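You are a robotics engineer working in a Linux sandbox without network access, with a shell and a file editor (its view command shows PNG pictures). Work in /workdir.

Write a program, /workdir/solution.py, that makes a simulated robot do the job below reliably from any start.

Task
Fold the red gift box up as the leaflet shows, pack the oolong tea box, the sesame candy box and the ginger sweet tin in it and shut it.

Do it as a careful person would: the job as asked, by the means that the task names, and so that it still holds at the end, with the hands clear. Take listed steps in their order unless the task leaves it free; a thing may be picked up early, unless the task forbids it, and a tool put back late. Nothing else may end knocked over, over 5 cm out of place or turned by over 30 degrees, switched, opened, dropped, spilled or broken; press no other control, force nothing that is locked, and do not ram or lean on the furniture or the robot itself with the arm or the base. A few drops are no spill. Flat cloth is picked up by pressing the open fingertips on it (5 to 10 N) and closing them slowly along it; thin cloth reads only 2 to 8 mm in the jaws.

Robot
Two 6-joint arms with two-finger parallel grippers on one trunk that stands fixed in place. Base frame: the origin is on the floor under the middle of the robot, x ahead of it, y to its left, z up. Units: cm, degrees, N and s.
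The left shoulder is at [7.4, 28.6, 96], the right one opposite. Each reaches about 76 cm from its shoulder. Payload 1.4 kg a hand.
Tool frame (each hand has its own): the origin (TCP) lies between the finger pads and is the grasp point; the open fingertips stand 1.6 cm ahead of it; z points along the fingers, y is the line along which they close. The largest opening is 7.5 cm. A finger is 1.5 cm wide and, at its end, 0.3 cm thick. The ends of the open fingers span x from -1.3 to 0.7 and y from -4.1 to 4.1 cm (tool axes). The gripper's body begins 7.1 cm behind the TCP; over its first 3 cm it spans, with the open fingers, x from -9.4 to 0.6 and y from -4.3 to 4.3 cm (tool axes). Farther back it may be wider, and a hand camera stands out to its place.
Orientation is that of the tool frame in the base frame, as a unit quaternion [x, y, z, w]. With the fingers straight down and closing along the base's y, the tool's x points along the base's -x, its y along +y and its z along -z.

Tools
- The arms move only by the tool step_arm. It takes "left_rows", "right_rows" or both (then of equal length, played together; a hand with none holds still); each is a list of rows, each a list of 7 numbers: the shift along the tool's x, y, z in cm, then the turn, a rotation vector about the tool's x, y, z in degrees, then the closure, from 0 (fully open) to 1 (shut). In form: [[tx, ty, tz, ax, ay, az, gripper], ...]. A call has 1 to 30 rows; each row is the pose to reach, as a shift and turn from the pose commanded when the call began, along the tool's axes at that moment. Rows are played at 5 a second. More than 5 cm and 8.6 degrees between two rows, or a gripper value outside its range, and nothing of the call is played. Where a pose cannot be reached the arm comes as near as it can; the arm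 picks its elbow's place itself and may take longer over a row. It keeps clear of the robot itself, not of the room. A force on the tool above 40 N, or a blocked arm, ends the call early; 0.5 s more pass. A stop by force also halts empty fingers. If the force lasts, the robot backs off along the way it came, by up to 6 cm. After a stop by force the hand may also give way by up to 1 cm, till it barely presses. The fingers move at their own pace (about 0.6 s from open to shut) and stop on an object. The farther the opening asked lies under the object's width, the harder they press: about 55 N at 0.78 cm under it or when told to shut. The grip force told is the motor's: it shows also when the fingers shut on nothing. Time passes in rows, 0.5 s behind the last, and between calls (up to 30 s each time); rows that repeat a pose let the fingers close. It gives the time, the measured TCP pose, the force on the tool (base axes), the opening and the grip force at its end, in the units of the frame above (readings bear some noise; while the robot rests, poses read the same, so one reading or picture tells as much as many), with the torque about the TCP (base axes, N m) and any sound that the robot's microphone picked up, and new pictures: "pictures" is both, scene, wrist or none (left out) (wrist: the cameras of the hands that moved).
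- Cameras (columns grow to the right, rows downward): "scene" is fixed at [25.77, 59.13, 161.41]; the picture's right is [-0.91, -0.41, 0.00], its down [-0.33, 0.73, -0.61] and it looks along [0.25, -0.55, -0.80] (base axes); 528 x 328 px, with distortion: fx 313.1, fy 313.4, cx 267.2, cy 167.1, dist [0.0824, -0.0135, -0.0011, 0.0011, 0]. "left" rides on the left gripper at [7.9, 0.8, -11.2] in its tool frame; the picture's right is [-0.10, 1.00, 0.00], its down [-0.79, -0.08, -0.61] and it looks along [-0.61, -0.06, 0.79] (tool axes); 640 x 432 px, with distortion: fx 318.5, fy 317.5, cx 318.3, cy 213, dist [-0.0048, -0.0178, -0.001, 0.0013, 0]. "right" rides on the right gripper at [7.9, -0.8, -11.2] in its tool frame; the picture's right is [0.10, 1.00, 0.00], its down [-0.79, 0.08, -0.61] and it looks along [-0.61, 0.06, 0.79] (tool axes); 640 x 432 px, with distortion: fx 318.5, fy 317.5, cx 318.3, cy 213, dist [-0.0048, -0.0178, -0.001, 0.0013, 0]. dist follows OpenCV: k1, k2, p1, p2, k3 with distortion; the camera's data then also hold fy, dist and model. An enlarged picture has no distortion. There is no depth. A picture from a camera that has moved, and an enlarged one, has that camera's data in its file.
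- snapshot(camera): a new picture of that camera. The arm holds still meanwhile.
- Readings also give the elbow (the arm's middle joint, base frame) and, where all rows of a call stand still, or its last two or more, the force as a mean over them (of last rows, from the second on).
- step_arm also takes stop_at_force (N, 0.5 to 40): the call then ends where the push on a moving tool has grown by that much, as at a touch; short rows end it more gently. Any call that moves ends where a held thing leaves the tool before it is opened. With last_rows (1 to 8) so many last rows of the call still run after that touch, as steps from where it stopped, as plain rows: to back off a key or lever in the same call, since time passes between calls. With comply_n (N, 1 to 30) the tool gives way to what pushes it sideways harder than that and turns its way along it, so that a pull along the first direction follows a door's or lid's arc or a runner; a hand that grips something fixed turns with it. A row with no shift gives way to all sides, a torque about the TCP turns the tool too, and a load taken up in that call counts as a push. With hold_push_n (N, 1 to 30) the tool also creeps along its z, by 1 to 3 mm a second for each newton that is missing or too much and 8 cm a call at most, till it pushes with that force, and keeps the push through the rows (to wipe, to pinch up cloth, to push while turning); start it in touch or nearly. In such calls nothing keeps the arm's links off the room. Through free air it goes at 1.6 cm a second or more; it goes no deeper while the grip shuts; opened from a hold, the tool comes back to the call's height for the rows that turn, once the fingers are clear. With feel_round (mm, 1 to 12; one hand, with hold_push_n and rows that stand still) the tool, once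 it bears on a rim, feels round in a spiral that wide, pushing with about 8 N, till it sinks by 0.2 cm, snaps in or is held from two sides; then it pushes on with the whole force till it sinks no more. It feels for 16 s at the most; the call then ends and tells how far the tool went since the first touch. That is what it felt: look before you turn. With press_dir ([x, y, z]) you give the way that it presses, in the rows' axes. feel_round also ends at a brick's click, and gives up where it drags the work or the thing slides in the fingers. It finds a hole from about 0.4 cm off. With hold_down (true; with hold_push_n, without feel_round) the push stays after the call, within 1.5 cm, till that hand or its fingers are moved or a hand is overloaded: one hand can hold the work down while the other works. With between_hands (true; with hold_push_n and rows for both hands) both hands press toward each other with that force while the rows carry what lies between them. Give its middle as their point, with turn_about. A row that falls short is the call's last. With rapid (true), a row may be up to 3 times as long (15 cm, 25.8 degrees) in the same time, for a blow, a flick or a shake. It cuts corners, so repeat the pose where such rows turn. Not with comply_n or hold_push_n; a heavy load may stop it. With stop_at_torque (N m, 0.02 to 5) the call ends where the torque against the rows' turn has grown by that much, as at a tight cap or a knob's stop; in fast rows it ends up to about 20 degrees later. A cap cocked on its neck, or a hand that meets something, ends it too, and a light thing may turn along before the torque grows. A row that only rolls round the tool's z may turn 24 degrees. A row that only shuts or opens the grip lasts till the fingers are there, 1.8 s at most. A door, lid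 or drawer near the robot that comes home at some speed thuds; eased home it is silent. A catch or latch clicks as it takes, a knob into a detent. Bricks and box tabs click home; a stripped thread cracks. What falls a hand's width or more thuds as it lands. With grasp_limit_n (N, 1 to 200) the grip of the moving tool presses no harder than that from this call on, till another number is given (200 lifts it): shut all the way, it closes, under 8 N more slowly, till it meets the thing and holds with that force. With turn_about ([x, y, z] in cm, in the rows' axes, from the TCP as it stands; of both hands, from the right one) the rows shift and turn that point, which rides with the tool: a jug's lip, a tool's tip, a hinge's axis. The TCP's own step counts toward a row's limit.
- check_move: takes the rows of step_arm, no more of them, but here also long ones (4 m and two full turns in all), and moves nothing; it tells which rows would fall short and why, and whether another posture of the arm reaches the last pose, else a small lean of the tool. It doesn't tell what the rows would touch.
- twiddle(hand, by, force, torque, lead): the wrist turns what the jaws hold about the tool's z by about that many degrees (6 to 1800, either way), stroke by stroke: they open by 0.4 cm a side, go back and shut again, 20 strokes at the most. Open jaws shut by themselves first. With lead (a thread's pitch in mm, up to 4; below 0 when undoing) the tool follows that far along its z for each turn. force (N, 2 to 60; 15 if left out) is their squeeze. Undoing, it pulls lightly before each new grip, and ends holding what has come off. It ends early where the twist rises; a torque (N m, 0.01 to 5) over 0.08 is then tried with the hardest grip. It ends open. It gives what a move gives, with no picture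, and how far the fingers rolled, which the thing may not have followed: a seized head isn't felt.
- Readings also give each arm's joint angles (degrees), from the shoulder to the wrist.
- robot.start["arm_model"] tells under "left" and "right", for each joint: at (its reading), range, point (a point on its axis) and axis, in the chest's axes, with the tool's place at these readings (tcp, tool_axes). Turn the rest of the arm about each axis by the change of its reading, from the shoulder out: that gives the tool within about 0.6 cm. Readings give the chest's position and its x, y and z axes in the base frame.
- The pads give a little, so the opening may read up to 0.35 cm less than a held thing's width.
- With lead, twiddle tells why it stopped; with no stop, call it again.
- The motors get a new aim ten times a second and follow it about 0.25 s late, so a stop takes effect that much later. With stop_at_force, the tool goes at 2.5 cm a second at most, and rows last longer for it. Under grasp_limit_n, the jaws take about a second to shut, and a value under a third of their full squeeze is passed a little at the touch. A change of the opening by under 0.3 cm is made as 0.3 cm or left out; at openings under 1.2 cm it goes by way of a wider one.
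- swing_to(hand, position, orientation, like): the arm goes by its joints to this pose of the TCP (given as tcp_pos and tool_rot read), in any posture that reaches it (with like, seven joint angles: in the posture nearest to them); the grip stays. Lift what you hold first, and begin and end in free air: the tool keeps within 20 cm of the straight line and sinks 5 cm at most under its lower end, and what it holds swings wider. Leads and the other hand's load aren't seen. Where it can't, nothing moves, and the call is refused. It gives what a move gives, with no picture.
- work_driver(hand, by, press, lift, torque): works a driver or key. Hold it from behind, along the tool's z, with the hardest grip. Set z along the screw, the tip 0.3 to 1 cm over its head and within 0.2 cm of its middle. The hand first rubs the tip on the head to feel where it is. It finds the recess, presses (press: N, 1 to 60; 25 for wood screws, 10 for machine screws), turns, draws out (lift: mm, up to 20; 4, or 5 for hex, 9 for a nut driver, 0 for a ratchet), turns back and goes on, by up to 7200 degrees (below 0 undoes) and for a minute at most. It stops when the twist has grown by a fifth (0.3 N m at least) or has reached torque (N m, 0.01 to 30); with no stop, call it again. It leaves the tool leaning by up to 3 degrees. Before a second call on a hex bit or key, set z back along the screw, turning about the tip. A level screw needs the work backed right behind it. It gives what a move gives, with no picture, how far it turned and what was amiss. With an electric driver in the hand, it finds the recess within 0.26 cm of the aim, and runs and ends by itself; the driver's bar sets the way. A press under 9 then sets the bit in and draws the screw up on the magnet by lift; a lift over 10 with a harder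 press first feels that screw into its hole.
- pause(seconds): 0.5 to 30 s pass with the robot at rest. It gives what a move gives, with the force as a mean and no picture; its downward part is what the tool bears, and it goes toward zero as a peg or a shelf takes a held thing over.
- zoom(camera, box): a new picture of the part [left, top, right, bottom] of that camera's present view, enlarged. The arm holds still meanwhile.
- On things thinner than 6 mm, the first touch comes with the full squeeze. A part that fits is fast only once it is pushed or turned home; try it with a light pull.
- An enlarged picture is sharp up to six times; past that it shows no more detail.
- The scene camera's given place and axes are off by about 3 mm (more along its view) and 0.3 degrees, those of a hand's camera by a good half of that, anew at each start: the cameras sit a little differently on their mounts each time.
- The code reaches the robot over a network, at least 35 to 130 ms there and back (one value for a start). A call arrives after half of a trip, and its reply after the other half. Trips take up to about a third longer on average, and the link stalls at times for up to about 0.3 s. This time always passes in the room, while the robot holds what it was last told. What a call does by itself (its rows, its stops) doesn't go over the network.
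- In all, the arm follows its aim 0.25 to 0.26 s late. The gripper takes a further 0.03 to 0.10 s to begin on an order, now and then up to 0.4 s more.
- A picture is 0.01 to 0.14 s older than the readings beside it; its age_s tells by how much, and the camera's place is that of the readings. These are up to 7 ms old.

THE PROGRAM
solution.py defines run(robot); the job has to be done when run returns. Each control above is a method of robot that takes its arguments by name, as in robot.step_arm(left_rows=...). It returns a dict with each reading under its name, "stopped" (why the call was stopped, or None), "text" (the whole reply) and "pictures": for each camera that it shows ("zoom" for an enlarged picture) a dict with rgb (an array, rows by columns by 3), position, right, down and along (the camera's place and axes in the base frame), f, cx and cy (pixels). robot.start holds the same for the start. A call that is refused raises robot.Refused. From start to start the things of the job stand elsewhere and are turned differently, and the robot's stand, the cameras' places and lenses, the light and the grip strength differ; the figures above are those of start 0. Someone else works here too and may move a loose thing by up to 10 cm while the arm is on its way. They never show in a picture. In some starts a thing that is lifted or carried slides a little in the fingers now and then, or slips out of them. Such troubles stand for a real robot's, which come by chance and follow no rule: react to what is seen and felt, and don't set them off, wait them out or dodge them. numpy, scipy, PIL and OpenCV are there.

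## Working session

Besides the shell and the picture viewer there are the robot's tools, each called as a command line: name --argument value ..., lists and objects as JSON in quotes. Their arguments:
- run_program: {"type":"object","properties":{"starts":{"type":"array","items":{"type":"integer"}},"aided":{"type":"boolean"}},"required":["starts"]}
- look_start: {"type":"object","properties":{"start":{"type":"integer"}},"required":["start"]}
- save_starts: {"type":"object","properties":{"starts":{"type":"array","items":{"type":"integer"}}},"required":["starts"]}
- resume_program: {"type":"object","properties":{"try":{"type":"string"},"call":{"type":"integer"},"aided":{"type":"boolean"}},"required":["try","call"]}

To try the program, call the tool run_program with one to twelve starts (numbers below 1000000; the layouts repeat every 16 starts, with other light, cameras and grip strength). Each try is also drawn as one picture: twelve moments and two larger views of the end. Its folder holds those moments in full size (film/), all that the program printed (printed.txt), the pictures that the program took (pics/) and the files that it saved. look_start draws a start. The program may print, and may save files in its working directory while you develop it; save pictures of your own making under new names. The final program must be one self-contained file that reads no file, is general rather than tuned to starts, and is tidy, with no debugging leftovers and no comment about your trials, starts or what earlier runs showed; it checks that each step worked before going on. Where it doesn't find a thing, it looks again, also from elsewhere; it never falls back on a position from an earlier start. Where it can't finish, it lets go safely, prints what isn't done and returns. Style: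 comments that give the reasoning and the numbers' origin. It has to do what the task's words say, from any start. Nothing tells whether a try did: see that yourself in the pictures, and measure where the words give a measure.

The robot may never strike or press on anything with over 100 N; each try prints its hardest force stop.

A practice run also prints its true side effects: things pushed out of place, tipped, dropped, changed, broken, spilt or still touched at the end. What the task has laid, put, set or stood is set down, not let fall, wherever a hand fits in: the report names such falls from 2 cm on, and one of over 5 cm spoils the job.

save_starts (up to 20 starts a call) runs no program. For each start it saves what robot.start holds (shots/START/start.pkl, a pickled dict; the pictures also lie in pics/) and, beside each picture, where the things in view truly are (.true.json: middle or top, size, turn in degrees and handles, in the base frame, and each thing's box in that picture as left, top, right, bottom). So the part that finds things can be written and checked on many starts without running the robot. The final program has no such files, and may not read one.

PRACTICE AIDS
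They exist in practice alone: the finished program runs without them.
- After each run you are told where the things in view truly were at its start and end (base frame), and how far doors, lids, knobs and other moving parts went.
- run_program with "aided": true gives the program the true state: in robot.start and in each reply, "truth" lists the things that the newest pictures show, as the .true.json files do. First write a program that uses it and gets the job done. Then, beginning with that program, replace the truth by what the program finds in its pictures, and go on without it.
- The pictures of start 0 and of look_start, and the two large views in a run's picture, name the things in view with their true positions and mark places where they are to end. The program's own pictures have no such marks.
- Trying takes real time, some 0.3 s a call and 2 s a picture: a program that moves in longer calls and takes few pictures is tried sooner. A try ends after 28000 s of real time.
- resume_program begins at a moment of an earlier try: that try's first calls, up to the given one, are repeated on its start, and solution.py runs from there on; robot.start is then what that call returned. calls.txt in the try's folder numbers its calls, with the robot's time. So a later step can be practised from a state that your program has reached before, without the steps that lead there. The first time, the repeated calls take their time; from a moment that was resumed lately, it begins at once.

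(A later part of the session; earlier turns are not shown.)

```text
truly, at the end (base frame, cm): red gift box middle [30.8, 14.9, 74.2], turned -93.0 degrees; oolong tea box middle [44.4, -20.3, 75.5], turned 133.0 degrees; red gift box inside top [31.2, 14.9, 74.3], turned -93.0 degrees; sesame candy box middle [38.8, -25.5, 75.3], turned 133.0 degrees; ginger sweet tin middle [33.2, -30.9, 75.3], turned 133.0 degrees; gift tray middle [38.8, -25.5, 74.7], turned 133.0 degrees; red gift box left inner wall middle [32.0, 36.1, 74.2], turned to 0.0 degrees (shut 90.0, open 0.0); red gift box left wall top middle [31.8, 32.4, 74.2], turned to -0.0 degrees (shut 90.0, open 0.0); red gift box left outer wall middle [31.6, 28.7, 74.2], turned to 0.0 degrees (shut 90.0, open 0.0); red gift box left back ear middle [41.2, 27.3, 74.2], turned to 0.0 degrees (shut 90.0, open 0.0); red gift box left front ear middle [21.9, 28.3, 74.2], turned to 0.0 degrees (shut 90.0, open 0.0); red gift box right inner wall middle [29.7, -6.2, 74.2], turned to 0.0 degrees (shut 90.0, open 0.0); red gift box left lid wing middle [51.0, 25.6, 74.2], turned to 0.0 degrees (shut 90.0, open 0.0); red gift box back wall middle [40.6, 14.4, 74.2], turned to -0.0 degrees (shut 90.0, open 0.0); red gift box front wall middle [21.1, 15.4, 74.1], turned to -0.0 degrees (shut 90.0, open 0.0); red gift box right wall top middle [29.9, -2.5, 74.2], turned to 0.0 degrees (shut 90.0, open 0.0)
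truly, parts that move: red gift box right front ear turns from 90 (shut) to 0 (open) degrees: -0 at the start, -0 to -0 on the way, 0 at the end; red gift box front wall turns from 90 (shut) to 0 (open) degrees: 0 at the start, 0 to 0 on the way, -0 at the end; red gift box right outer wall turns from 90 (shut) to 0 (open) degrees: 0 at the start, 0 to 0 on the way, -0 at the end; red gift box right wall top turns from 90 (shut) to 0 (open) degrees: 0 at the start, 0 to 0 on the way, 0 at the end; red gift box right inner wall turns from 90 (shut) to 0 (open) degrees: 0 at the start, 0 to 0 on the way, 0 at the end; red gift box right back ear turns from 90 (shut) to 0 (open) degrees: 0 at the start, 0 to 0 on the way, 0 at the end; red gift box back wall turns from 90 (shut) to 0 (open) degrees: -0 at the start, -0 to -0 on the way, -0 at the end; red gift box right lid wing turns from 90 (shut) to 0 (open) degrees: 0 at the start, 0 to 0 on the way, 0 at the end
Giving up: an arm is stopped again and again. Not done: lay the blank out; raise the front wall; raise the back wall; fold the ears in on the right; lock the side wall on the right; fold the ears in on the left; lock the side wall on the left; fold the lid's tuck flap; set the box ready for packing; pack the oolong tea box; pack the sesame candy box; pack the ginger sweet tin; fold the lid's left wing; fold the lid's right wing; shut the lid.

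start 9: the program ran to its end; ended at 175 s after 155 calls; force stops 0; side effects: none; picture: runs/076_start9/film.png
truly, at the start (base frame, cm): red gift box middle [43.3, 26.1, 74.1], turned -74.0 degrees; oolong tea box middle [45.5, -22.7, 75.5], turned 48.0 degrees; red gift box inside top [43.7, 26.2, 74.3], turned -74.0 degrees; sesame candy box middle [39.8, -17.7, 75.3], turned 48.0 degrees; ginger sweet tin middle [34.0, -12.5, 75.3], turned 48.0 degrees; red gift box front wall middle [33.9, 23.5, 74.1], turned to 0.0 degrees (shut 90.0, open 0.0); red gift box right front ear middle [37.5, 11.1, 74.1], turned to -0.0 degrees (shut 90.0, open 0.0); gift tray middle [39.8, -17.7, 74.7], turned 48.0 degrees; red gift box right outer wall middle [47.0, 12.9, 74.1], turned to 0.0 degrees (shut 90.0, open 0.0); red gift box left front ear middle [30.5, 35.9, 74.1], turned to -0.0 degrees (shut 90.0, open 0.0); red gift box right wall top middle [48.0, 9.3, 74.1], turned to 0.0 degrees (shut 90.0, open 0.0); red gift box right inner wall middle [49.0, 5.7, 74.1], turned to 0.0 degrees (shut 90.0, open 0.0); red gift box left outer wall middle [39.6, 39.3, 74.1], turned to 0.0 degrees (shut 90.0, open 0.0); red gift box back wall middle [52.7, 28.8, 74.1], turned to -0.0 degrees (shut 90.0, open 0.0); red gift box right back ear middle [56.1, 16.3, 74.1], turned to 0.0 degrees (shut 90.0, open 0.0); red gift box left wall top middle [38.6, 42.9, 74.1], turned to 0.0 degrees (shut 90.0, open 0.0)
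truly, at the end (base frame, cm): red gift box middle [41.9, 14.6, 74.2], turned -2.0 degrees; oolong tea box middle [45.5, -22.7, 75.5], turned 48.0 degrees; red gift box inside top [41.9, 15.0, 74.3], turned -2.0 degrees; sesame candy box middle [39.8, -17.7, 75.3], turned 48.0 degrees; ginger sweet tin middle [34.0, -12.5, 75.3], turned 48.0 degrees; red gift box left lid wing middle [30.6, 34.5, 74.2], turned to 0.0 degrees (shut 90.0, open 0.0); red gift box lid middle [42.4, 34.1, 74.1], turned to 0.0 degrees (shut 90.0, open 0.0); red gift box tuck flap middle [42.6, 43.4, 74.2], turned to 0.0 degrees (shut 90.0, open 0.0); gift tray middle [39.8, -17.7, 74.7], turned 48.0 degrees; red gift box left back ear middle [29.2, 24.7, 74.2], turned to 0.0 degrees (shut 90.0, open 0.0); red gift box back wall middle [42.1, 24.5, 74.1], turned to 0.0 degrees (shut 90.0, open 0.0); red gift box right lid wing middle [54.1, 33.8, 74.2], turned to 0.0 degrees (shut 90.0, open 0.0); red gift box left outer wall middle [28.1, 15.0, 74.2], turned to 0.0 degrees (shut 90.0, open 0.0); red gift box left wall top middle [24.4, 15.1, 74.2], turned to -0.0 degrees (shut 90.0, open 0.0); red gift box left inner wall middle [20.7, 15.2, 74.2], turned to 0.0 degrees (shut 90.0, open 0.0); red gift box right back ear middle [55.0, 24.0, 74.2], turned to 0.0 degrees (shut 90.0, open 0.0)
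truly, parts that move: red gift box front wall turns from 90 (shut) to 0 (open) degrees: 0 at the start, 0 to 0 on the way, -0 at the end; red gift box right front ear turns from 90 (shut) to 0 (open) degrees: -0 at the start, -0 to -0 on the way, 0 at the end; red gift box right outer wall turns from 90 (shut) to 0 (open) degrees: 0 at the start, 0 to 0 on the way, 0 at the end; red gift box left front ear turns from 90 (shut) to 0 (open) degrees: -0 at the start, -0 to 0.1 on the way, 0.1 at the end; red gift box right wall top turns from 90 (shut) to 0 (open) degrees: 0 at the start, -0.1 to 0 on the way, -0 at the end; red gift box right inner wall turns from 90 (shut) to 0 (open) degrees: 0 at the start, 0 to 0.1 on the way, 0.1 at the end; red gift box left outer wall turns from 90 (shut) to 0 (open) degrees: 0 at the start, 0 to 0 on the way, 0 at the end; red gift box back wall turns from 90 (shut) to 0 (open) degrees: -0 at the start, -0 to -0 on the way, 0 at the end
Giving up: the blank does not follow the fingers. Not done: lay the blank out; raise the front wall; raise the back wall; fold the ears in on the right; lock the side wall on the right; fold the ears in on the left; lock the side wall on the left; fold the lid's tuck flap; set the box ready for packing; pack the oolong tea box; pack the sesame candy box; pack the ginger sweet tin; fold the lid's left wing; fold the lid's right wing; shut the lid.

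start 11: the program ran to its end; ended at 208 s after 155 calls; force stops 0; side effects: none; picture: runs/076_start11/film.png
truly, at the start (base frame, cm): red gift box middle [44.5, 5.3, 74.1], turned -53.0 degrees; oolong tea box middle [63.7, -29.4, 75.5], turned 87.0 degrees; red gift box inside top [44.8, 5.5, 74.3], turned -53.0 degrees; sesame candy box middle [56.1, -29.0, 75.3], turned 87.0 degrees; ginger sweet tin middle [48.3, -28.6, 75.3], turned 87.0 degrees; red gift box left front ear middle [29.0, 9.9, 74.1], turned to -0.0 degrees (shut 90.0, open 0.0); red gift box front wall middle [36.6, -0.5, 74.1], turned to 0.0 degrees (shut 90.0, open 0.0); red gift box left outer wall middle [36.3, 16.3, 74.1], turned to 0.0 degrees (shut 90.0, open 0.0); red gift box left wall top middle [34.1, 19.3, 74.1], turned to 0.0 degrees (shut 90.0, open 0.0); red gift box left inner wall middle [31.9, 22.3, 74.1], turned to 0.0 degrees (shut 90.0, open 0.0); gift tray middle [56.1, -29.0, 74.7], turned 87.0 degrees; red gift box right front ear middle [44.4, -10.8, 74.1], turned to -0.0 degrees (shut 90.0, open 0.0); red gift box left back ear middle [44.6, 21.4, 74.1], turned to 0.0 degrees (shut 90.0, open 0.0); red gift box back wall middle [52.4, 11.1, 74.1], turned to -0.0 degrees (shut 90.0, open 0.0); red gift box right outer wall middle [52.7, -5.8, 74.1], turned to 0.0 degrees (shut 90.0, open 0.0); red gift box right inner wall middle [57.1, -11.7, 74.1], turned to 0.0 degrees (shut 90.0, open 0.0)
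truly, at the end (base frame, cm): red gift box middle [52.5, 8.9, 74.2], turned -45.0 degrees; oolong tea box middle [63.7, -29.4, 75.5], turned 87.0 degrees; red gift box inside top [52.8, 9.2, 74.3], turned -45.0 degrees; sesame candy box middle [56.1, -29.0, 75.3], turned 87.0 degrees; ginger sweet tin middle [48.3, -28.6, 75.3], turned 87.0 degrees; red gift box left inner wall middle [37.6, 24.0, 74.2], turned to 0.0 degrees (shut 90.0, open 0.0); red gift box left wall top middle [40.2, 21.3, 74.2], turned to 0.0 degrees (shut 90.0, open 0.0); red gift box left outer wall middle [42.8, 18.7, 74.2], turned to -0.0 degrees (shut 90.0, open 0.0); red gift box left back ear middle [50.3, 24.9, 74.2], turned to 0.0 degrees (shut 90.0, open 0.0); gift tray middle [56.1, -29.0, 74.7], turned 87.0 degrees; red gift box left lid wing middle [58.1, 31.0, 74.2], turned to 0.0 degrees (shut 90.0, open 0.0); red gift box left front ear middle [36.6, 11.3, 74.2], turned to 0.0 degrees (shut 90.0, open 0.0); red gift box right front ear middle [54.7, -7.0, 74.2], turned to 0.0 degrees (shut 90.0, open 0.0); red gift box front wall middle [45.6, 2.1, 74.2], turned to -0.0 degrees (shut 90.0, open 0.0); red gift box back wall middle [59.5, 15.9, 74.1], turned to 0.0 degrees (shut 90.0, open 0.0); red gift box lid middle [66.3, 22.7, 74.2], turned to 0.0 degrees (shut 90.0, open 0.0)
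truly, parts that move: red gift box left front ear turns from 90 (shut) to 0 (open) degrees: -0 at the start, -0 to -0 on the way, 0 at the end; red gift box front wall turns from 90 (shut) to 0 (open) degrees: 0 at the start, 0 to 0 on the way, -0 at the end; red gift box left outer wall turns from 90 (shut) to 0 (open) degrees: 0 at the start, 0 to 0 on the way, -0 at the end; red gift box left wall top turns from 90 (shut) to 0 (open) degrees: 0 at the start, 0 to 0 on the way, 0 at the end; red gift box left inner wall turns from 90 (shut) to 0 (open) degrees: 0 at the start, 0 to 0 on the way, 0 at the end; red gift box right front ear turns from 90 (shut) to 0 (open) degrees: -0 at the start, -0 to -0 on the way, 0 at the end; red gift box left back ear turns from 90 (shut) to 0 (open) degrees: 0 at the start, 0 to 0 on the way, 0 at the end; red gift box back wall turns from 90 (shut) to 0 (open) degrees: -0 at the start, -0 to -0 on the way, 0 at the end
Giving up: the blank does not follow the fingers. Not done: lay the blank out; raise the front wall; raise the back wall; fold the ears in on the right; lock the side wall on the right; fold the ears in on the left; lock the side wall on the left; fold the lid's tuck flap; set the box ready for packing; pack the oolong tea box; pack the sesame candy box; pack the ginger sweet tin; fold the lid's left wing; fold the lid's right wing; shut the lid.

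start 12: the program ran to its end; ended at 187 s after 155 calls; force stops 0; side effects: none; picture: runs/076_start12/film.png
truly, at the start (base frame, cm): red gift box middle [44.1, 18.2, 74.1], turned -86.0 degrees; oolong tea box middle [64.2, -31.3, 75.5], turned 14.0 degrees; red gift box inside top [44.5, 18.2, 74.3], turned -86.0 degrees; sesame candy box middle [62.3, -24.0, 75.3], turned 14.0 degrees; ginger sweet tin middle [60.5, -16.4, 75.3], turned 14.0 degrees; red gift box front wall middle [34.4, 17.6, 74.1], turned to 0.0 degrees (shut 90.0, open 0.0); red gift box right front ear middle [35.3, 4.7, 74.1], turned to -0.0 degrees (shut 90.0, open 0.0); red gift box right outer wall middle [45.0, 4.4, 74.1], turned to 0.0 degrees (shut 90.0, open 0.0); red gift box left front ear middle [33.7, 30.4, 74.1], turned to -0.0 degrees (shut 90.0, open 0.0); red gift box right wall top middle [45.2, 0.7, 74.1], turned to 0.0 degrees (shut 90.0, open 0.0); red gift box right inner wall middle [45.4, -3.0, 74.1], turned to 0.0 degrees (shut 90.0, open 0.0); red gift box left outer wall middle [43.3, 31.9, 74.1], turned to 0.0 degrees (shut 90.0, open 0.0); red gift box back wall middle [53.9, 18.8, 74.1], turned to -0.0 degrees (shut 90.0, open 0.0); red gift box right back ear middle [54.6, 5.9, 74.1], turned to 0.0 degrees (shut 90.0, open 0.0); red gift box left wall top middle [43.1, 35.6, 74.1], turned to 0.0 degrees (shut 90.0, open 0.0); red gift box left inner wall middle [42.8, 39.3, 74.1], turned to 0.0 degrees (shut 90.0, open 0.0)
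truly, at the end (base frame, cm): red gift box middle [48.8, 13.2, 74.2], turned -22.0 degrees; oolong tea box middle [64.2, -31.3, 75.5], turned 14.0 degrees; red gift box inside top [49.0, 13.6, 74.3], turned -22.0 degrees; sesame candy box middle [62.3, -24.0, 75.3], turned 14.0 degrees; ginger sweet tin middle [60.5, -16.4, 75.3], turned 14.0 degrees; red gift box left lid wing middle [45.4, 35.7, 74.2], turned to -0.0 degrees (shut 90.0, open 0.0); red gift box left back ear middle [40.6, 27.0, 74.2], turned to 0.0 degrees (shut 90.0, open 0.0); red gift box left inner wall middle [29.3, 21.3, 74.2], turned to 0.0 degrees (shut 90.0, open 0.0); red gift box left wall top middle [32.7, 19.9, 74.2], turned to -0.0 degrees (shut 90.0, open 0.0); red gift box left outer wall middle [36.1, 18.4, 74.2], turned to -0.0 degrees (shut 90.0, open 0.0); red gift box lid middle [56.2, 31.2, 74.2], turned to -0.0 degrees (shut 90.0, open 0.0); red gift box back wall middle [52.6, 22.3, 74.2], turned to 0.0 degrees (shut 90.0, open 0.0); red gift box tuck flap middle [59.8, 39.7, 74.2], turned to 0.0 degrees (shut 90.0, open 0.0); red gift box left front ear middle [33.2, 9.2, 74.2], turned to 0.0 degrees (shut 90.0, open 0.0); gift tray middle [62.3, -24.0, 74.7], turned 14.0 degrees; red gift box front wall middle [45.1, 4.2, 74.2], turned to -0.0 degrees (shut 90.0, open 0.0)
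truly, parts that move: red gift box front wall turns from 90 (shut) to 0 (open) degrees: 0 at the start, -0.1 to 0 on the way, -0 at the end; red gift box right front ear turns from 90 (shut) to 0 (open) degrees: -0 at the start, -0 to -0 on the way, 0 at the end; red gift box right outer wall turns from 90 (shut) to 0 (open) degrees: 0 at the start, 0 to 0 on the way, 0 at the end; red gift box left front ear turns from 90 (shut) to 0 (open) degrees: -0 at the start, -0 to -0 on the way, 0 at the end; red gift box right wall top turns from 90 (shut) to 0 (open) degrees: 0 at the start, 0 to 0 on the way, -0 at the end; red gift box right inner wall turns from 90 (shut) to 0 (open) degrees: 0 at the start, 0 to 0 on the way, 0 at the end; red gift box left outer wall turns from 90 (shut) to 0 (open) degrees: 0 at the start, 0 to 0 on the way, -0 at the end; red gift box back wall turns from 90 (shut) to 0 (open) degrees: -0 at the start, -0 to -0 on the way, 0 at the end
Giving up: the blank does not follow the fingers. Not done: lay the blank out; raise the front wall; raise the back wall; fold the ears in on the right; lock the side wall on the right; fold the ears in on the left; lock the side wall on the left; fold the lid's tuck flap; set the box ready for packing; pack the oolong tea box; pack the sesame candy box; pack the ginger sweet tin; fold the lid's left wing; fold the lid's right wing; shut the lid.

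start 13: the program ran to its end; ended at 216 s after 155 calls; force stops 0; side effects: none; picture: runs/076_start13/film.png
truly, at the start (base frame, cm): red gift box middle [48.8, 13.0, 74.1], turned -32.0 degrees; oolong tea box middle [35.1, -15.4, 75.5], turned -95.0 degrees; red gift box inside top [49.0, 13.3, 74.3], turned -32.0 degrees; sesame candy box middle [42.7, -16.0, 75.3], turned -95.0 degrees; ginger sweet tin middle [50.5, -16.6, 75.3], turned -95.0 degrees; red gift box left front ear middle [32.8, 11.6, 74.1], turned to -0.0 degrees (shut 90.0, open 0.0); gift tray middle [42.7, -16.0, 74.7], turned -95.0 degrees; red gift box left outer wall middle [37.1, 20.2, 74.1], turned to 0.0 degrees (shut 90.0, open 0.0); red gift box left wall top middle [34.0, 22.2, 74.1], turned to 0.0 degrees (shut 90.0, open 0.0); red gift box left inner wall middle [30.8, 24.1, 74.1], turned to 0.0 degrees (shut 90.0, open 0.0); red gift box front wall middle [43.7, 4.7, 74.1], turned to 0.0 degrees (shut 90.0, open 0.0); red gift box left back ear middle [43.0, 28.0, 74.1], turned to 0.0 degrees (shut 90.0, open 0.0); red gift box back wall middle [54.0, 21.3, 74.1], turned to -0.0 degrees (shut 90.0, open 0.0); red gift box right front ear middle [54.6, -2.0, 74.1], turned to -0.0 degrees (shut 90.0, open 0.0); red gift box left lid wing middle [49.1, 35.8, 74.1], turned to 0.0 degrees (shut 90.0, open 0.0); red gift box right outer wall middle [60.5, 5.7, 74.1], turned to 0.0 degrees (shut 90.0, open 0.0)
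truly, at the end (base frame, cm): red gift box middle [50.1, 15.3, 74.2], turned -32.0 degrees; oolong tea box middle [35.1, -15.4, 75.5], turned -95.0 degrees; red gift box inside top [50.3, 15.6, 74.3], turned -32.0 degrees; sesame candy box middle [42.7, -16.0, 75.3], turned -95.0 degrees; ginger sweet tin middle [50.5, -16.6, 75.3], turned -95.0 degrees; red gift box left inner wall middle [32.1, 26.5, 74.2], turned to 0.0 degrees (shut 90.0, open 0.0); red gift box left wall top middle [35.3, 24.5, 74.2], turned to 0.0 degrees (shut 90.0, open 0.0); red gift box left back ear middle [44.3, 30.3, 74.2], turned to 0.0 degrees (shut 90.0, open 0.0); red gift box left outer wall middle [38.4, 22.5, 74.2], turned to -0.0 degrees (shut 90.0, open 0.0); red gift box left lid wing middle [50.4, 38.1, 74.2], turned to 0.0 degrees (shut 90.0, open 0.0); gift tray middle [42.7, -16.0, 74.7], turned -95.0 degrees; red gift box left front ear middle [34.1, 13.9, 74.2], turned to 0.0 degrees (shut 90.0, open 0.0); red gift box back wall middle [55.3, 23.6, 74.2], turned to 0.0 degrees (shut 90.0, open 0.0); red gift box lid middle [60.4, 31.8, 74.1], turned to -0.0 degrees (shut 90.0, open 0.0); red gift box tuck flap middle [65.3, 39.7, 74.1], turned to 0.0 degrees (shut 90.0, open 0.0); red gift box front wall middle [44.9, 7.0, 74.2], turned to -0.0 degrees (shut 90.0, open 0.0)
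truly, parts that move: red gift box left front ear turns from 90 (shut) to 0 (open) degrees: -0 at the start, -0 to -0 on the way, 0 at the end; red gift box left outer wall turns from 90 (shut) to 0 (open) degrees: 0 at the start, 0 to 0 on the way, -0 at the end; red gift box left wall top turns from 90 (shut) to 0 (open) degrees: 0 at the start, 0 to 0 on the way, 0 at the end; red gift box left inner wall turns from 90 (shut) to 0 (open) degrees: 0 at the start, 0 to 0 on the way, 0 at the end; red gift box front wall turns from 90 (shut) to 0 (open) degrees: 0 at the start, 0 to 0 on the way, -0 at the end; red gift box left back ear turns from 90 (shut) to 0 (open) degrees: 0 at the start, 0 to 0 on the way, 0 at the end; red gift box back wall turns from 90 (shut) to 0 (open) degrees: -0 at the start, -0 to -0 on the way, 0 at the end; red gift box right front ear turns from 90 (shut) to 0 (open) degrees: -0 at the start, -0 to -0 on the way, 0 at the end
Giving up: the blank does not follow the fingers. Not done: lay the blank out; raise the front wall; raise the back wall; fold the ears in on the right; lock the side wall on the right; fold the ears in on the left; lock the side wall on the left; fold the lid's tuck flap; set the box ready for packing; pack the oolong tea box; pack the sesame candy box; pack the ginger sweet tin; fold the lid's left wing; fold the lid's right wing; shut the lid.

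start 14: the program ran to its end; ended at 165 s after 155 calls; force stops 0; side effects: none; picture: runs/076_start14/film.png
truly, at the start (base frame, cm): red gift box middle [35.1, 17.5, 74.1], turned -98.0 degrees; oolong tea box middle [26.9, -28.1, 75.5], turned -78.0 degrees; red gift box inside top [35.5, 17.5, 74.3], turned -98.0 degrees; sesame candy box middle [34.4, -26.6, 75.3], turned -78.0 degrees; ginger sweet tin middle [42.0, -25.0, 75.3], turned -78.0 degrees; red gift box right front ear middle [23.8, 6.1, 74.1], turned to -0.0 degrees (shut 90.0, open 0.0); red gift box right outer wall middle [33.2, 3.9, 74.1], turned to 0.0 degrees (shut 90.0, open 0.0); gift tray middle [34.4, -26.6, 74.7], turned -78.0 degrees; red gift box right wall top middle [32.7, 0.2, 74.1], turned to 0.0 degrees (shut 90.0, open 0.0); red gift box right inner wall middle [32.2, -3.4, 74.1], turned to 0.0 degrees (shut 90.0, open 0.0); red gift box front wall middle [25.4, 18.9, 74.1], turned to 0.0 degrees (shut 90.0, open 0.0); red gift box right back ear middle [42.9, 3.5, 74.1], turned to 0.0 degrees (shut 90.0, open 0.0); red gift box back wall middle [44.8, 16.2, 74.1], turned to -0.0 degrees (shut 90.0, open 0.0); red gift box right lid wing middle [52.9, 3.2, 74.1], turned to 0.0 degrees (shut 90.0, open 0.0); red gift box left front ear middle [27.3, 31.6, 74.1], turned to -0.0 degrees (shut 90.0, open 0.0); red gift box left outer wall middle [37.0, 31.2, 74.1], turned to 0.0 degrees (shut 90.0, open 0.0)
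truly, at the end (base frame, cm): red gift box middle [42.3, 12.2, 74.2], turned -11.0 degrees; oolong tea box middle [26.9, -28.1, 75.5], turned -78.0 degrees; red gift box inside top [42.4, 12.6, 74.3], turned -11.0 degrees; sesame candy box middle [34.4, -26.6, 75.3], turned -78.0 degrees; ginger sweet tin middle [42.0, -25.0, 75.3], turned -78.0 degrees; gift tray middle [34.4, -26.6, 74.7], turned -78.0 degrees; red gift box left lid wing middle [34.4, 33.6, 74.1], turned to -0.0 degrees (shut 90.0, open 0.0); red gift box left back ear middle [31.5, 24.1, 74.2], turned to 0.0 degrees (shut 90.0, open 0.0); red gift box lid middle [45.9, 31.3, 74.1], turned to -0.0 degrees (shut 90.0, open 0.0); red gift box tuck flap middle [47.7, 40.4, 74.2], turned to 0.0 degrees (shut 90.0, open 0.0); red gift box back wall middle [44.1, 21.9, 74.2], turned to 0.0 degrees (shut 90.0, open 0.0); red gift box left wall top middle [25.1, 15.5, 74.2], turned to -0.0 degrees (shut 90.0, open 0.0); red gift box left outer wall middle [28.8, 14.8, 74.2], turned to 0.0 degrees (shut 90.0, open 0.0); red gift box left inner wall middle [21.5, 16.2, 74.2], turned to 0.0 degrees (shut 90.0, open 0.0); red gift box right lid wing middle [57.5, 29.2, 74.2], turned to 0.0 degrees (shut 90.0, open 0.0); red gift box right back ear middle [56.8, 19.3, 74.2], turned to 0.0 degrees (shut 90.0, open 0.0)
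truly, parts that move: red gift box right front ear turns from 90 (shut) to 0 (open) degrees: -0 at the start, -0 to -0 on the way, 0 at the end; red gift box right outer wall turns from 90 (shut) to 0 (open) degrees: 0 at the start, 0 to 0 on the way, 0 at the end; red gift box right wall top turns from 90 (shut) to 0 (open) degrees: 0 at the start, 0 to 0 on the way, -0 at the end; red gift box right inner wall turns from 90 (shut) to 0 (open) degrees: 0 at the start, 0 to 0.1 on the way, 0 at the end; red gift box front wall turns from 90 (shut) to 0 (open) degrees: 0 at the start, 0 to 0 on the way, -0 at the end; red gift box right back ear turns from 90 (shut) to 0 (open) degrees: 0 at the start, 0 to 0 on the way, 0 at the end; red gift box back wall turns from 90 (shut) to 0 (open) degrees: -0 at the start, -0 to -0 on the way, 0 at the end; red gift box right lid wing turns from 90 (shut) to 0 (open) degrees: 0 at the start, 0 to 0 on the way, 0 at the end
Giving up: the blank does not follow the fingers. Not done: lay the blank out; raise the front wall; raise the back wall; fold the ears in on the right; lock the side wall on the right; fold the ears in on the left; lock the side wall on the left; fold the lid's tuck flap; set the box ready for packing; pack the oolong tea box; pack the sesame candy box; pack the ginger sweet tin; fold the lid's left wing; fold the lid's right wing; shut the lid.

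start 15: the program ran to its end; ended at 777 s after 613 calls; force stops 0; side effects: none; picture: runs/076_start15/film.png
truly, at the start (base frame, cm): red gift box middle [48.7, 10.7, 74.1], turned 4.0 degrees; oolong tea box middle [50.7, -26.3, 75.5], turned 30.0 degrees; red gift box inside top [48.7, 11.1, 74.3], turned 4.0 degrees; sesame candy box middle [46.9, -19.7, 75.3], turned 30.0 degrees; ginger sweet tin middle [43.0, -12.9, 75.3], turned 30.0 degrees; red gift box left wall top middle [31.3, 9.5, 74.1], turned to 0.0 degrees (shut 90.0, open 0.0); red gift box left outer wall middle [35.0, 9.7, 74.1], turned to 0.0 degrees (shut 90.0, open 0.0); red gift box left inner wall middle [27.6, 9.2, 74.1], turned to 0.0 degrees (shut 90.0, open 0.0); red gift box left back ear middle [35.2, 19.4, 74.1], turned to 0.0 degrees (shut 90.0, open 0.0); red gift box left front ear middle [36.6, 0.1, 74.1], turned to -0.0 degrees (shut 90.0, open 0.0); red gift box left lid wing middle [35.6, 29.3, 74.1], turned to 0.0 degrees (shut 90.0, open 0.0); red gift box back wall middle [48.0, 20.5, 74.1], turned to -0.0 degrees (shut 90.0, open 0.0); red gift box front wall middle [49.4, 1.0, 74.1], turned to 0.0 degrees (shut 90.0, open 0.0); red gift box lid middle [47.3, 30.1, 74.1], turned to 0.0 degrees (shut 90.0, open 0.0); red gift box right outer wall middle [62.4, 11.7, 74.1], turned to 0.0 degrees (shut 90.0, open 0.0); red gift box right back ear middle [60.9, 21.3, 74.1], turned to 0.0 degrees (shut 90.0, open 0.0)
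truly, at the end (base frame, cm): red gift box middle [44.0, 23.7, 74.1], turned -86.0 degrees; oolong tea box middle [50.7, -26.3, 75.5], turned 30.0 degrees; red gift box inside top [44.4, 23.7, 74.3], turned -86.0 degrees; sesame candy box middle [46.9, -19.7, 75.3], turned 30.0 degrees; ginger sweet tin middle [43.0, -12.9, 75.3], turned 30.0 degrees; red gift box left front ear middle [36.0, 36.0, 77.4], turned to -7.9 degrees (shut 90.0, open 0.0); red gift box left lid wing middle [51.4, 36.0, 87.1], turned to 0.0 degrees (shut 90.0, open 0.0); red gift box front wall middle [37.3, 23.2, 77.5], turned to 84.4 degrees (shut 90.0, open 0.0); red gift box left outer wall middle [43.1, 37.4, 74.2], turned to 0.4 degrees (shut 90.0, open 0.0); red gift box left wall top middle [42.8, 41.2, 74.2], turned to -0.0 degrees (shut 90.0, open 0.0); red gift box left inner wall middle [42.5, 44.8, 74.2], turned to -0.0 degrees (shut 90.0, open 0.0); red gift box lid middle [52.2, 24.3, 87.0], turned to -11.9 degrees (shut 90.0, open 0.0); red gift box tuck flap middle [54.3, 24.4, 96.0], turned to 4.2 degrees (shut 90.0, open 0.0); red gift box left back ear middle [51.0, 36.7, 77.4], turned to -28.5 degrees (shut 90.0, open 0.0); gift tray middle [46.9, -19.7, 74.7], turned 30.0 degrees; red gift box back wall middle [50.5, 24.2, 77.6], turned to 87.5 degrees (shut 90.0, open 0.0)
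truly, parts that move: red gift box left wall top turns from 90 (shut) to 0 (open) degrees: 0 at the start, 0 to 0 on the way, -0 at the end; red gift box left outer wall turns from 90 (shut) to 0 (open) degrees: 0 at the start, 0 to 1.2 on the way, 0.4 at the end; red gift box left inner wall turns from 90 (shut) to 0 (open) degrees: 0 at the start, 0 to 0 on the way, -0 at the end; red gift box left back ear turns from 90 (shut) to 0 (open) degrees: 0 at the start, -57.1 to 0.1 on the way, -28.5 at the end; red gift box left front ear turns from 90 (shut) to 0 (open) degrees: -0 at the start, -19.4 to -0 on the way, -7.9 at the end; red gift box left lid wing turns from 90 (shut) to 0 (open) degrees: 0 at the start, 0 to 0 on the way, 0 at the end; red gift box back wall turns from 90 (shut) to 0 (open) degrees: -0 at the start, -0 to 155.7 on the way, 87.5 at the end; red gift box front wall turns from 90 (shut) to 0 (open) degrees: 0 at the start, -0.1 to 143.4 on the way, 84.4 at the end
Giving up: the tabs of the right wall do not click in. Not done: lock the side wall on the right; fold the ears in on the left; lock the side wall on the left; fold the lid's tuck flap; set the box ready for packing; pack the oolong tea box; pack the sesame candy box; pack the ginger sweet tin; fold the lid's left wing; fold the lid's right wing; shut the lid.
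```

```bash
cd /workdir; for s in 13 11; do echo s$s; grep -v "joints allow\|stops so far\|learn" runs/076_start$s/log.txt | sed 's/  */ /g; s/\[ /[/g; s/ w 0.[0-9]*//g; s/\. / /g; s/ tray.*//; s/\.\]/]/g' | cut -d' ' -f4- | sed -n '2,16p' | cut -c1-190; done; grep -h "  !" runs/076_start7/log.txt | grep -v "joints allow\|stops so far" | cut -c1-250 | head -5
```

```text
s13
blank True [48.3 13.3 -31.8] [48.8 13 -32 ]
place lay_out:1073 [44 19 0]
go drag:1063 l tip [-11.1 26.7 5 ] goal [-10.8 27.7 6.2] F [-1.3 -1.5 -0.1] r tip [0.1 -14.9 5.2] goal [0.1 -15.1 3.9] F [-0.6 -2.2 -0.5]
go drag:1064 l tip [-11.4 26.4 -0.6] goal [-11.1 26.8 0 ] F [0.1 0.6 5.5] r tip [0.1 -14.6 1.1] goal [0 -14.7 0 ] F [0 -1.2 9 ]
go drag:1065 l tip [-27.6 19.6 -0.5] goal [-28.9 19.3 0 ] F [3.6 2.8 2.8] r tip [-0.1 -14.1 1.1] goal [-0.5 -8.2 0 ] F [1.6 -12.4 16.5]
go drag:1066 l tip [-29 19.1 -0.5] goal [-30.1 19 0 ] F [3.7 1.6 3 ] r tip [-0.2 -13.7 1.1] goal [0.1 -5.5 0 ] F [-0.1 -16.8 17.1]
go drag:1067 l tip [-30.7 19.1 8.6] goal [-30.9 19.4 9 ] F [0.7 0.3 -0.8] r tip [0.6 -10 8.4] goal [0.5 -9.9 9 ] F [-0.5 -3.2 -1.6]
blank True [48.2 13.3 -31.8] [48.8 13 -32 ]
go drag:1063 l tip [-11.1 26.8 5 ] goal [-11.2 28.1 5.8] F [-3.7 -2.7 -0.7] r tip [-0.2 -14.6 4.7] goal [0.9 -14.9 4.8] F [0.8 2.1 0.1]
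go drag:1064 l tip [-11.3 26.6 -0.3] goal [-11.1 26.8 0 ] F [1.9 2.1 5.5] r tip [-0.1 -14.7 0.3] goal [-0 -14.7 0 ] F [1.1 2.7 7.3]
go drag:1065 l tip [-26.7 20.9 -0.2] goal [-28.9 19.3 0 ] F [4 3.6 3.4] r tip [-1 -7.9 0.7] goal [-0.5 -8.2 0 ] F [-0.1 -3.7 4.5]
go drag:1066 l tip [-28.5 19.7 -0.2] goal [-30.4 18 0 ] F [3 1.8 4.1] r tip [-0.8 -7.8 0.7] goal [0 -8.6 0 ] F [0.9 2.1 7.4]
go drag:1067 l tip [-30.7 19.1 8.7] goal [-30.9 19.4 9 ] F [0.4 0.3 -1.1] r tip [0.2 -10 8.3] goal [0.5 -9.9 9 ] F [-1.1 -5.9 -0.9]
blank True [49.5 15.5 -31.9] [50.1 15.2 -32 ]
go drag:1063 l tip [-11.2 26.6 4.9] goal [-11.3 28.2 5.9] F [-0.4 -1.9 0.4] r tip [-0.2 -14.5 5.3] goal [1.1 -14.9 4.7] F [-0.4 -0.3 0.8]
s11
blank True [45.1 5.1 -53.4] [44.5 5.3 -53 ]
place lay_out:1073 [45 13 0]
go drag:1063 l tip [-11.3 26.8 5.3] goal [-11.9 26.4 3.8] F [-3.5 -3.8 1 ] r tip [0 -14.9 5.1] goal [-0.1 -15.4 5.1] F [1.4 -4.2 -0.2]
go drag:1064 l tip [-11.2 26.9 1 ] goal [-11.1 26.8 0 ] F [0.8 2.1 8.7] r tip [-0 -14.7 -0.1] goal [-0 -14.7 0 ] F [0.4 0.3 4.9]
go drag:1065 l tip [-28.4 17.8 0.6] goal [-32 12.9 0 ] F [4.7 4.7 3.7] r tip [3.3 -2.6 0.3] goal [4.3 -2.6 0 ] F [0.4 -3.7 5.3]
go drag:1066 l tip [-29.8 16.3 0.5] goal [-33.2 11.3 0 ] F [4.5 7.1 6.5] r tip [3.7 -2.2 0.3] goal [5.3 -2.6 0 ] F [-0.8 -5.4 5.1]
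go drag:1067 l tip [-33.8 12.1 8.7] goal [-33.9 12.3 9 ] F [0.8 0.4 -0.8] r tip [5.7 -4.1 8.5] goal [5.9 -3.8 9 ] F [-0.5 0.4 0.2]
blank True [53.1 8.7 -45.1] [52.5 8.9 -45 ]
go drag:1063 l tip [-11.4 26.9 5.3] goal [-12.1 26.5 3.7] F [3.8 4.9 0.1] r tip [0.1 -14.6 5.4] goal [-0.6 -15.1 5.2] F [-0.6 -0.3 -0.1]
go drag:1064 l tip [-11.3 26.9 1.1] goal [-11.1 26.8 0 ] F [0.4 1.7 8.6] r tip [0 -15.1 -0.1] goal [-0 -14.7 0 ] F [0.9 -0.2 4 ]
go drag:1065 l tip [-29.2 13.3 0.5] goal [-33 9.1 0 ] F [3.3 4.1 9.2] r tip [-0.1 -14.8 -0.1] goal [0.8 -11.4 0 ] F [0.6 -7.6 8.4]
go drag:1066 l tip [-30.6 11.7 0.5] goal [-34.2 7.4 0 ] F [4.8 5.4 7.3] r tip [-0.1 -14.5 -0.2] goal [0.9 -8.7 0 ] F [-0.8 -14.4 10.5]
go drag:1067 l tip [-34.9 8.5 8.8] goal [-35 8.7 9 ] F [-0.6 -0.4 -1.9] r tip [2 -13.1 8.5] goal [2.2 -12.8 9 ] F [-0.4 1.3 -1.1]
blank True [53.1 8.7 -45.1] [52.5 8.9 -45 ]
go drag:1063 l tip [-11.3 26.8 5.2] goal [-12.1 26.6 3.7] F [1.8 3.2 -0.6] r tip [0.1 -14.6 5.3] goal [-0.6 -15.1 5.2] F [0.1 -1 0.4]
  29   37.9   ! drag:1066 ['l', 'r'] stopped in row 1 (right hand): the arm was blocked (hand on something outside); the commanded pose is now the measured one stopped in row 1 (right hand): the arm was blocked (hand on something outside); the comman
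  48   62.0   ! drag:1066 ['l', 'r'] stopped in row 1 (right hand): the arm was blocked (hand on something outside); the commanded pose is now the measured one stopped in row 1 (right hand): the arm was blocked (hand on something outside); the comman
  66   85.2   ! drag:1065 ['l', 'r'] stopped in row 11 (right hand): the force on the tool passed its limit at 40 N (the readings are from after the stop); the commanded pose is now the measured one stopped in row 11 (right hand): the force on the to
```

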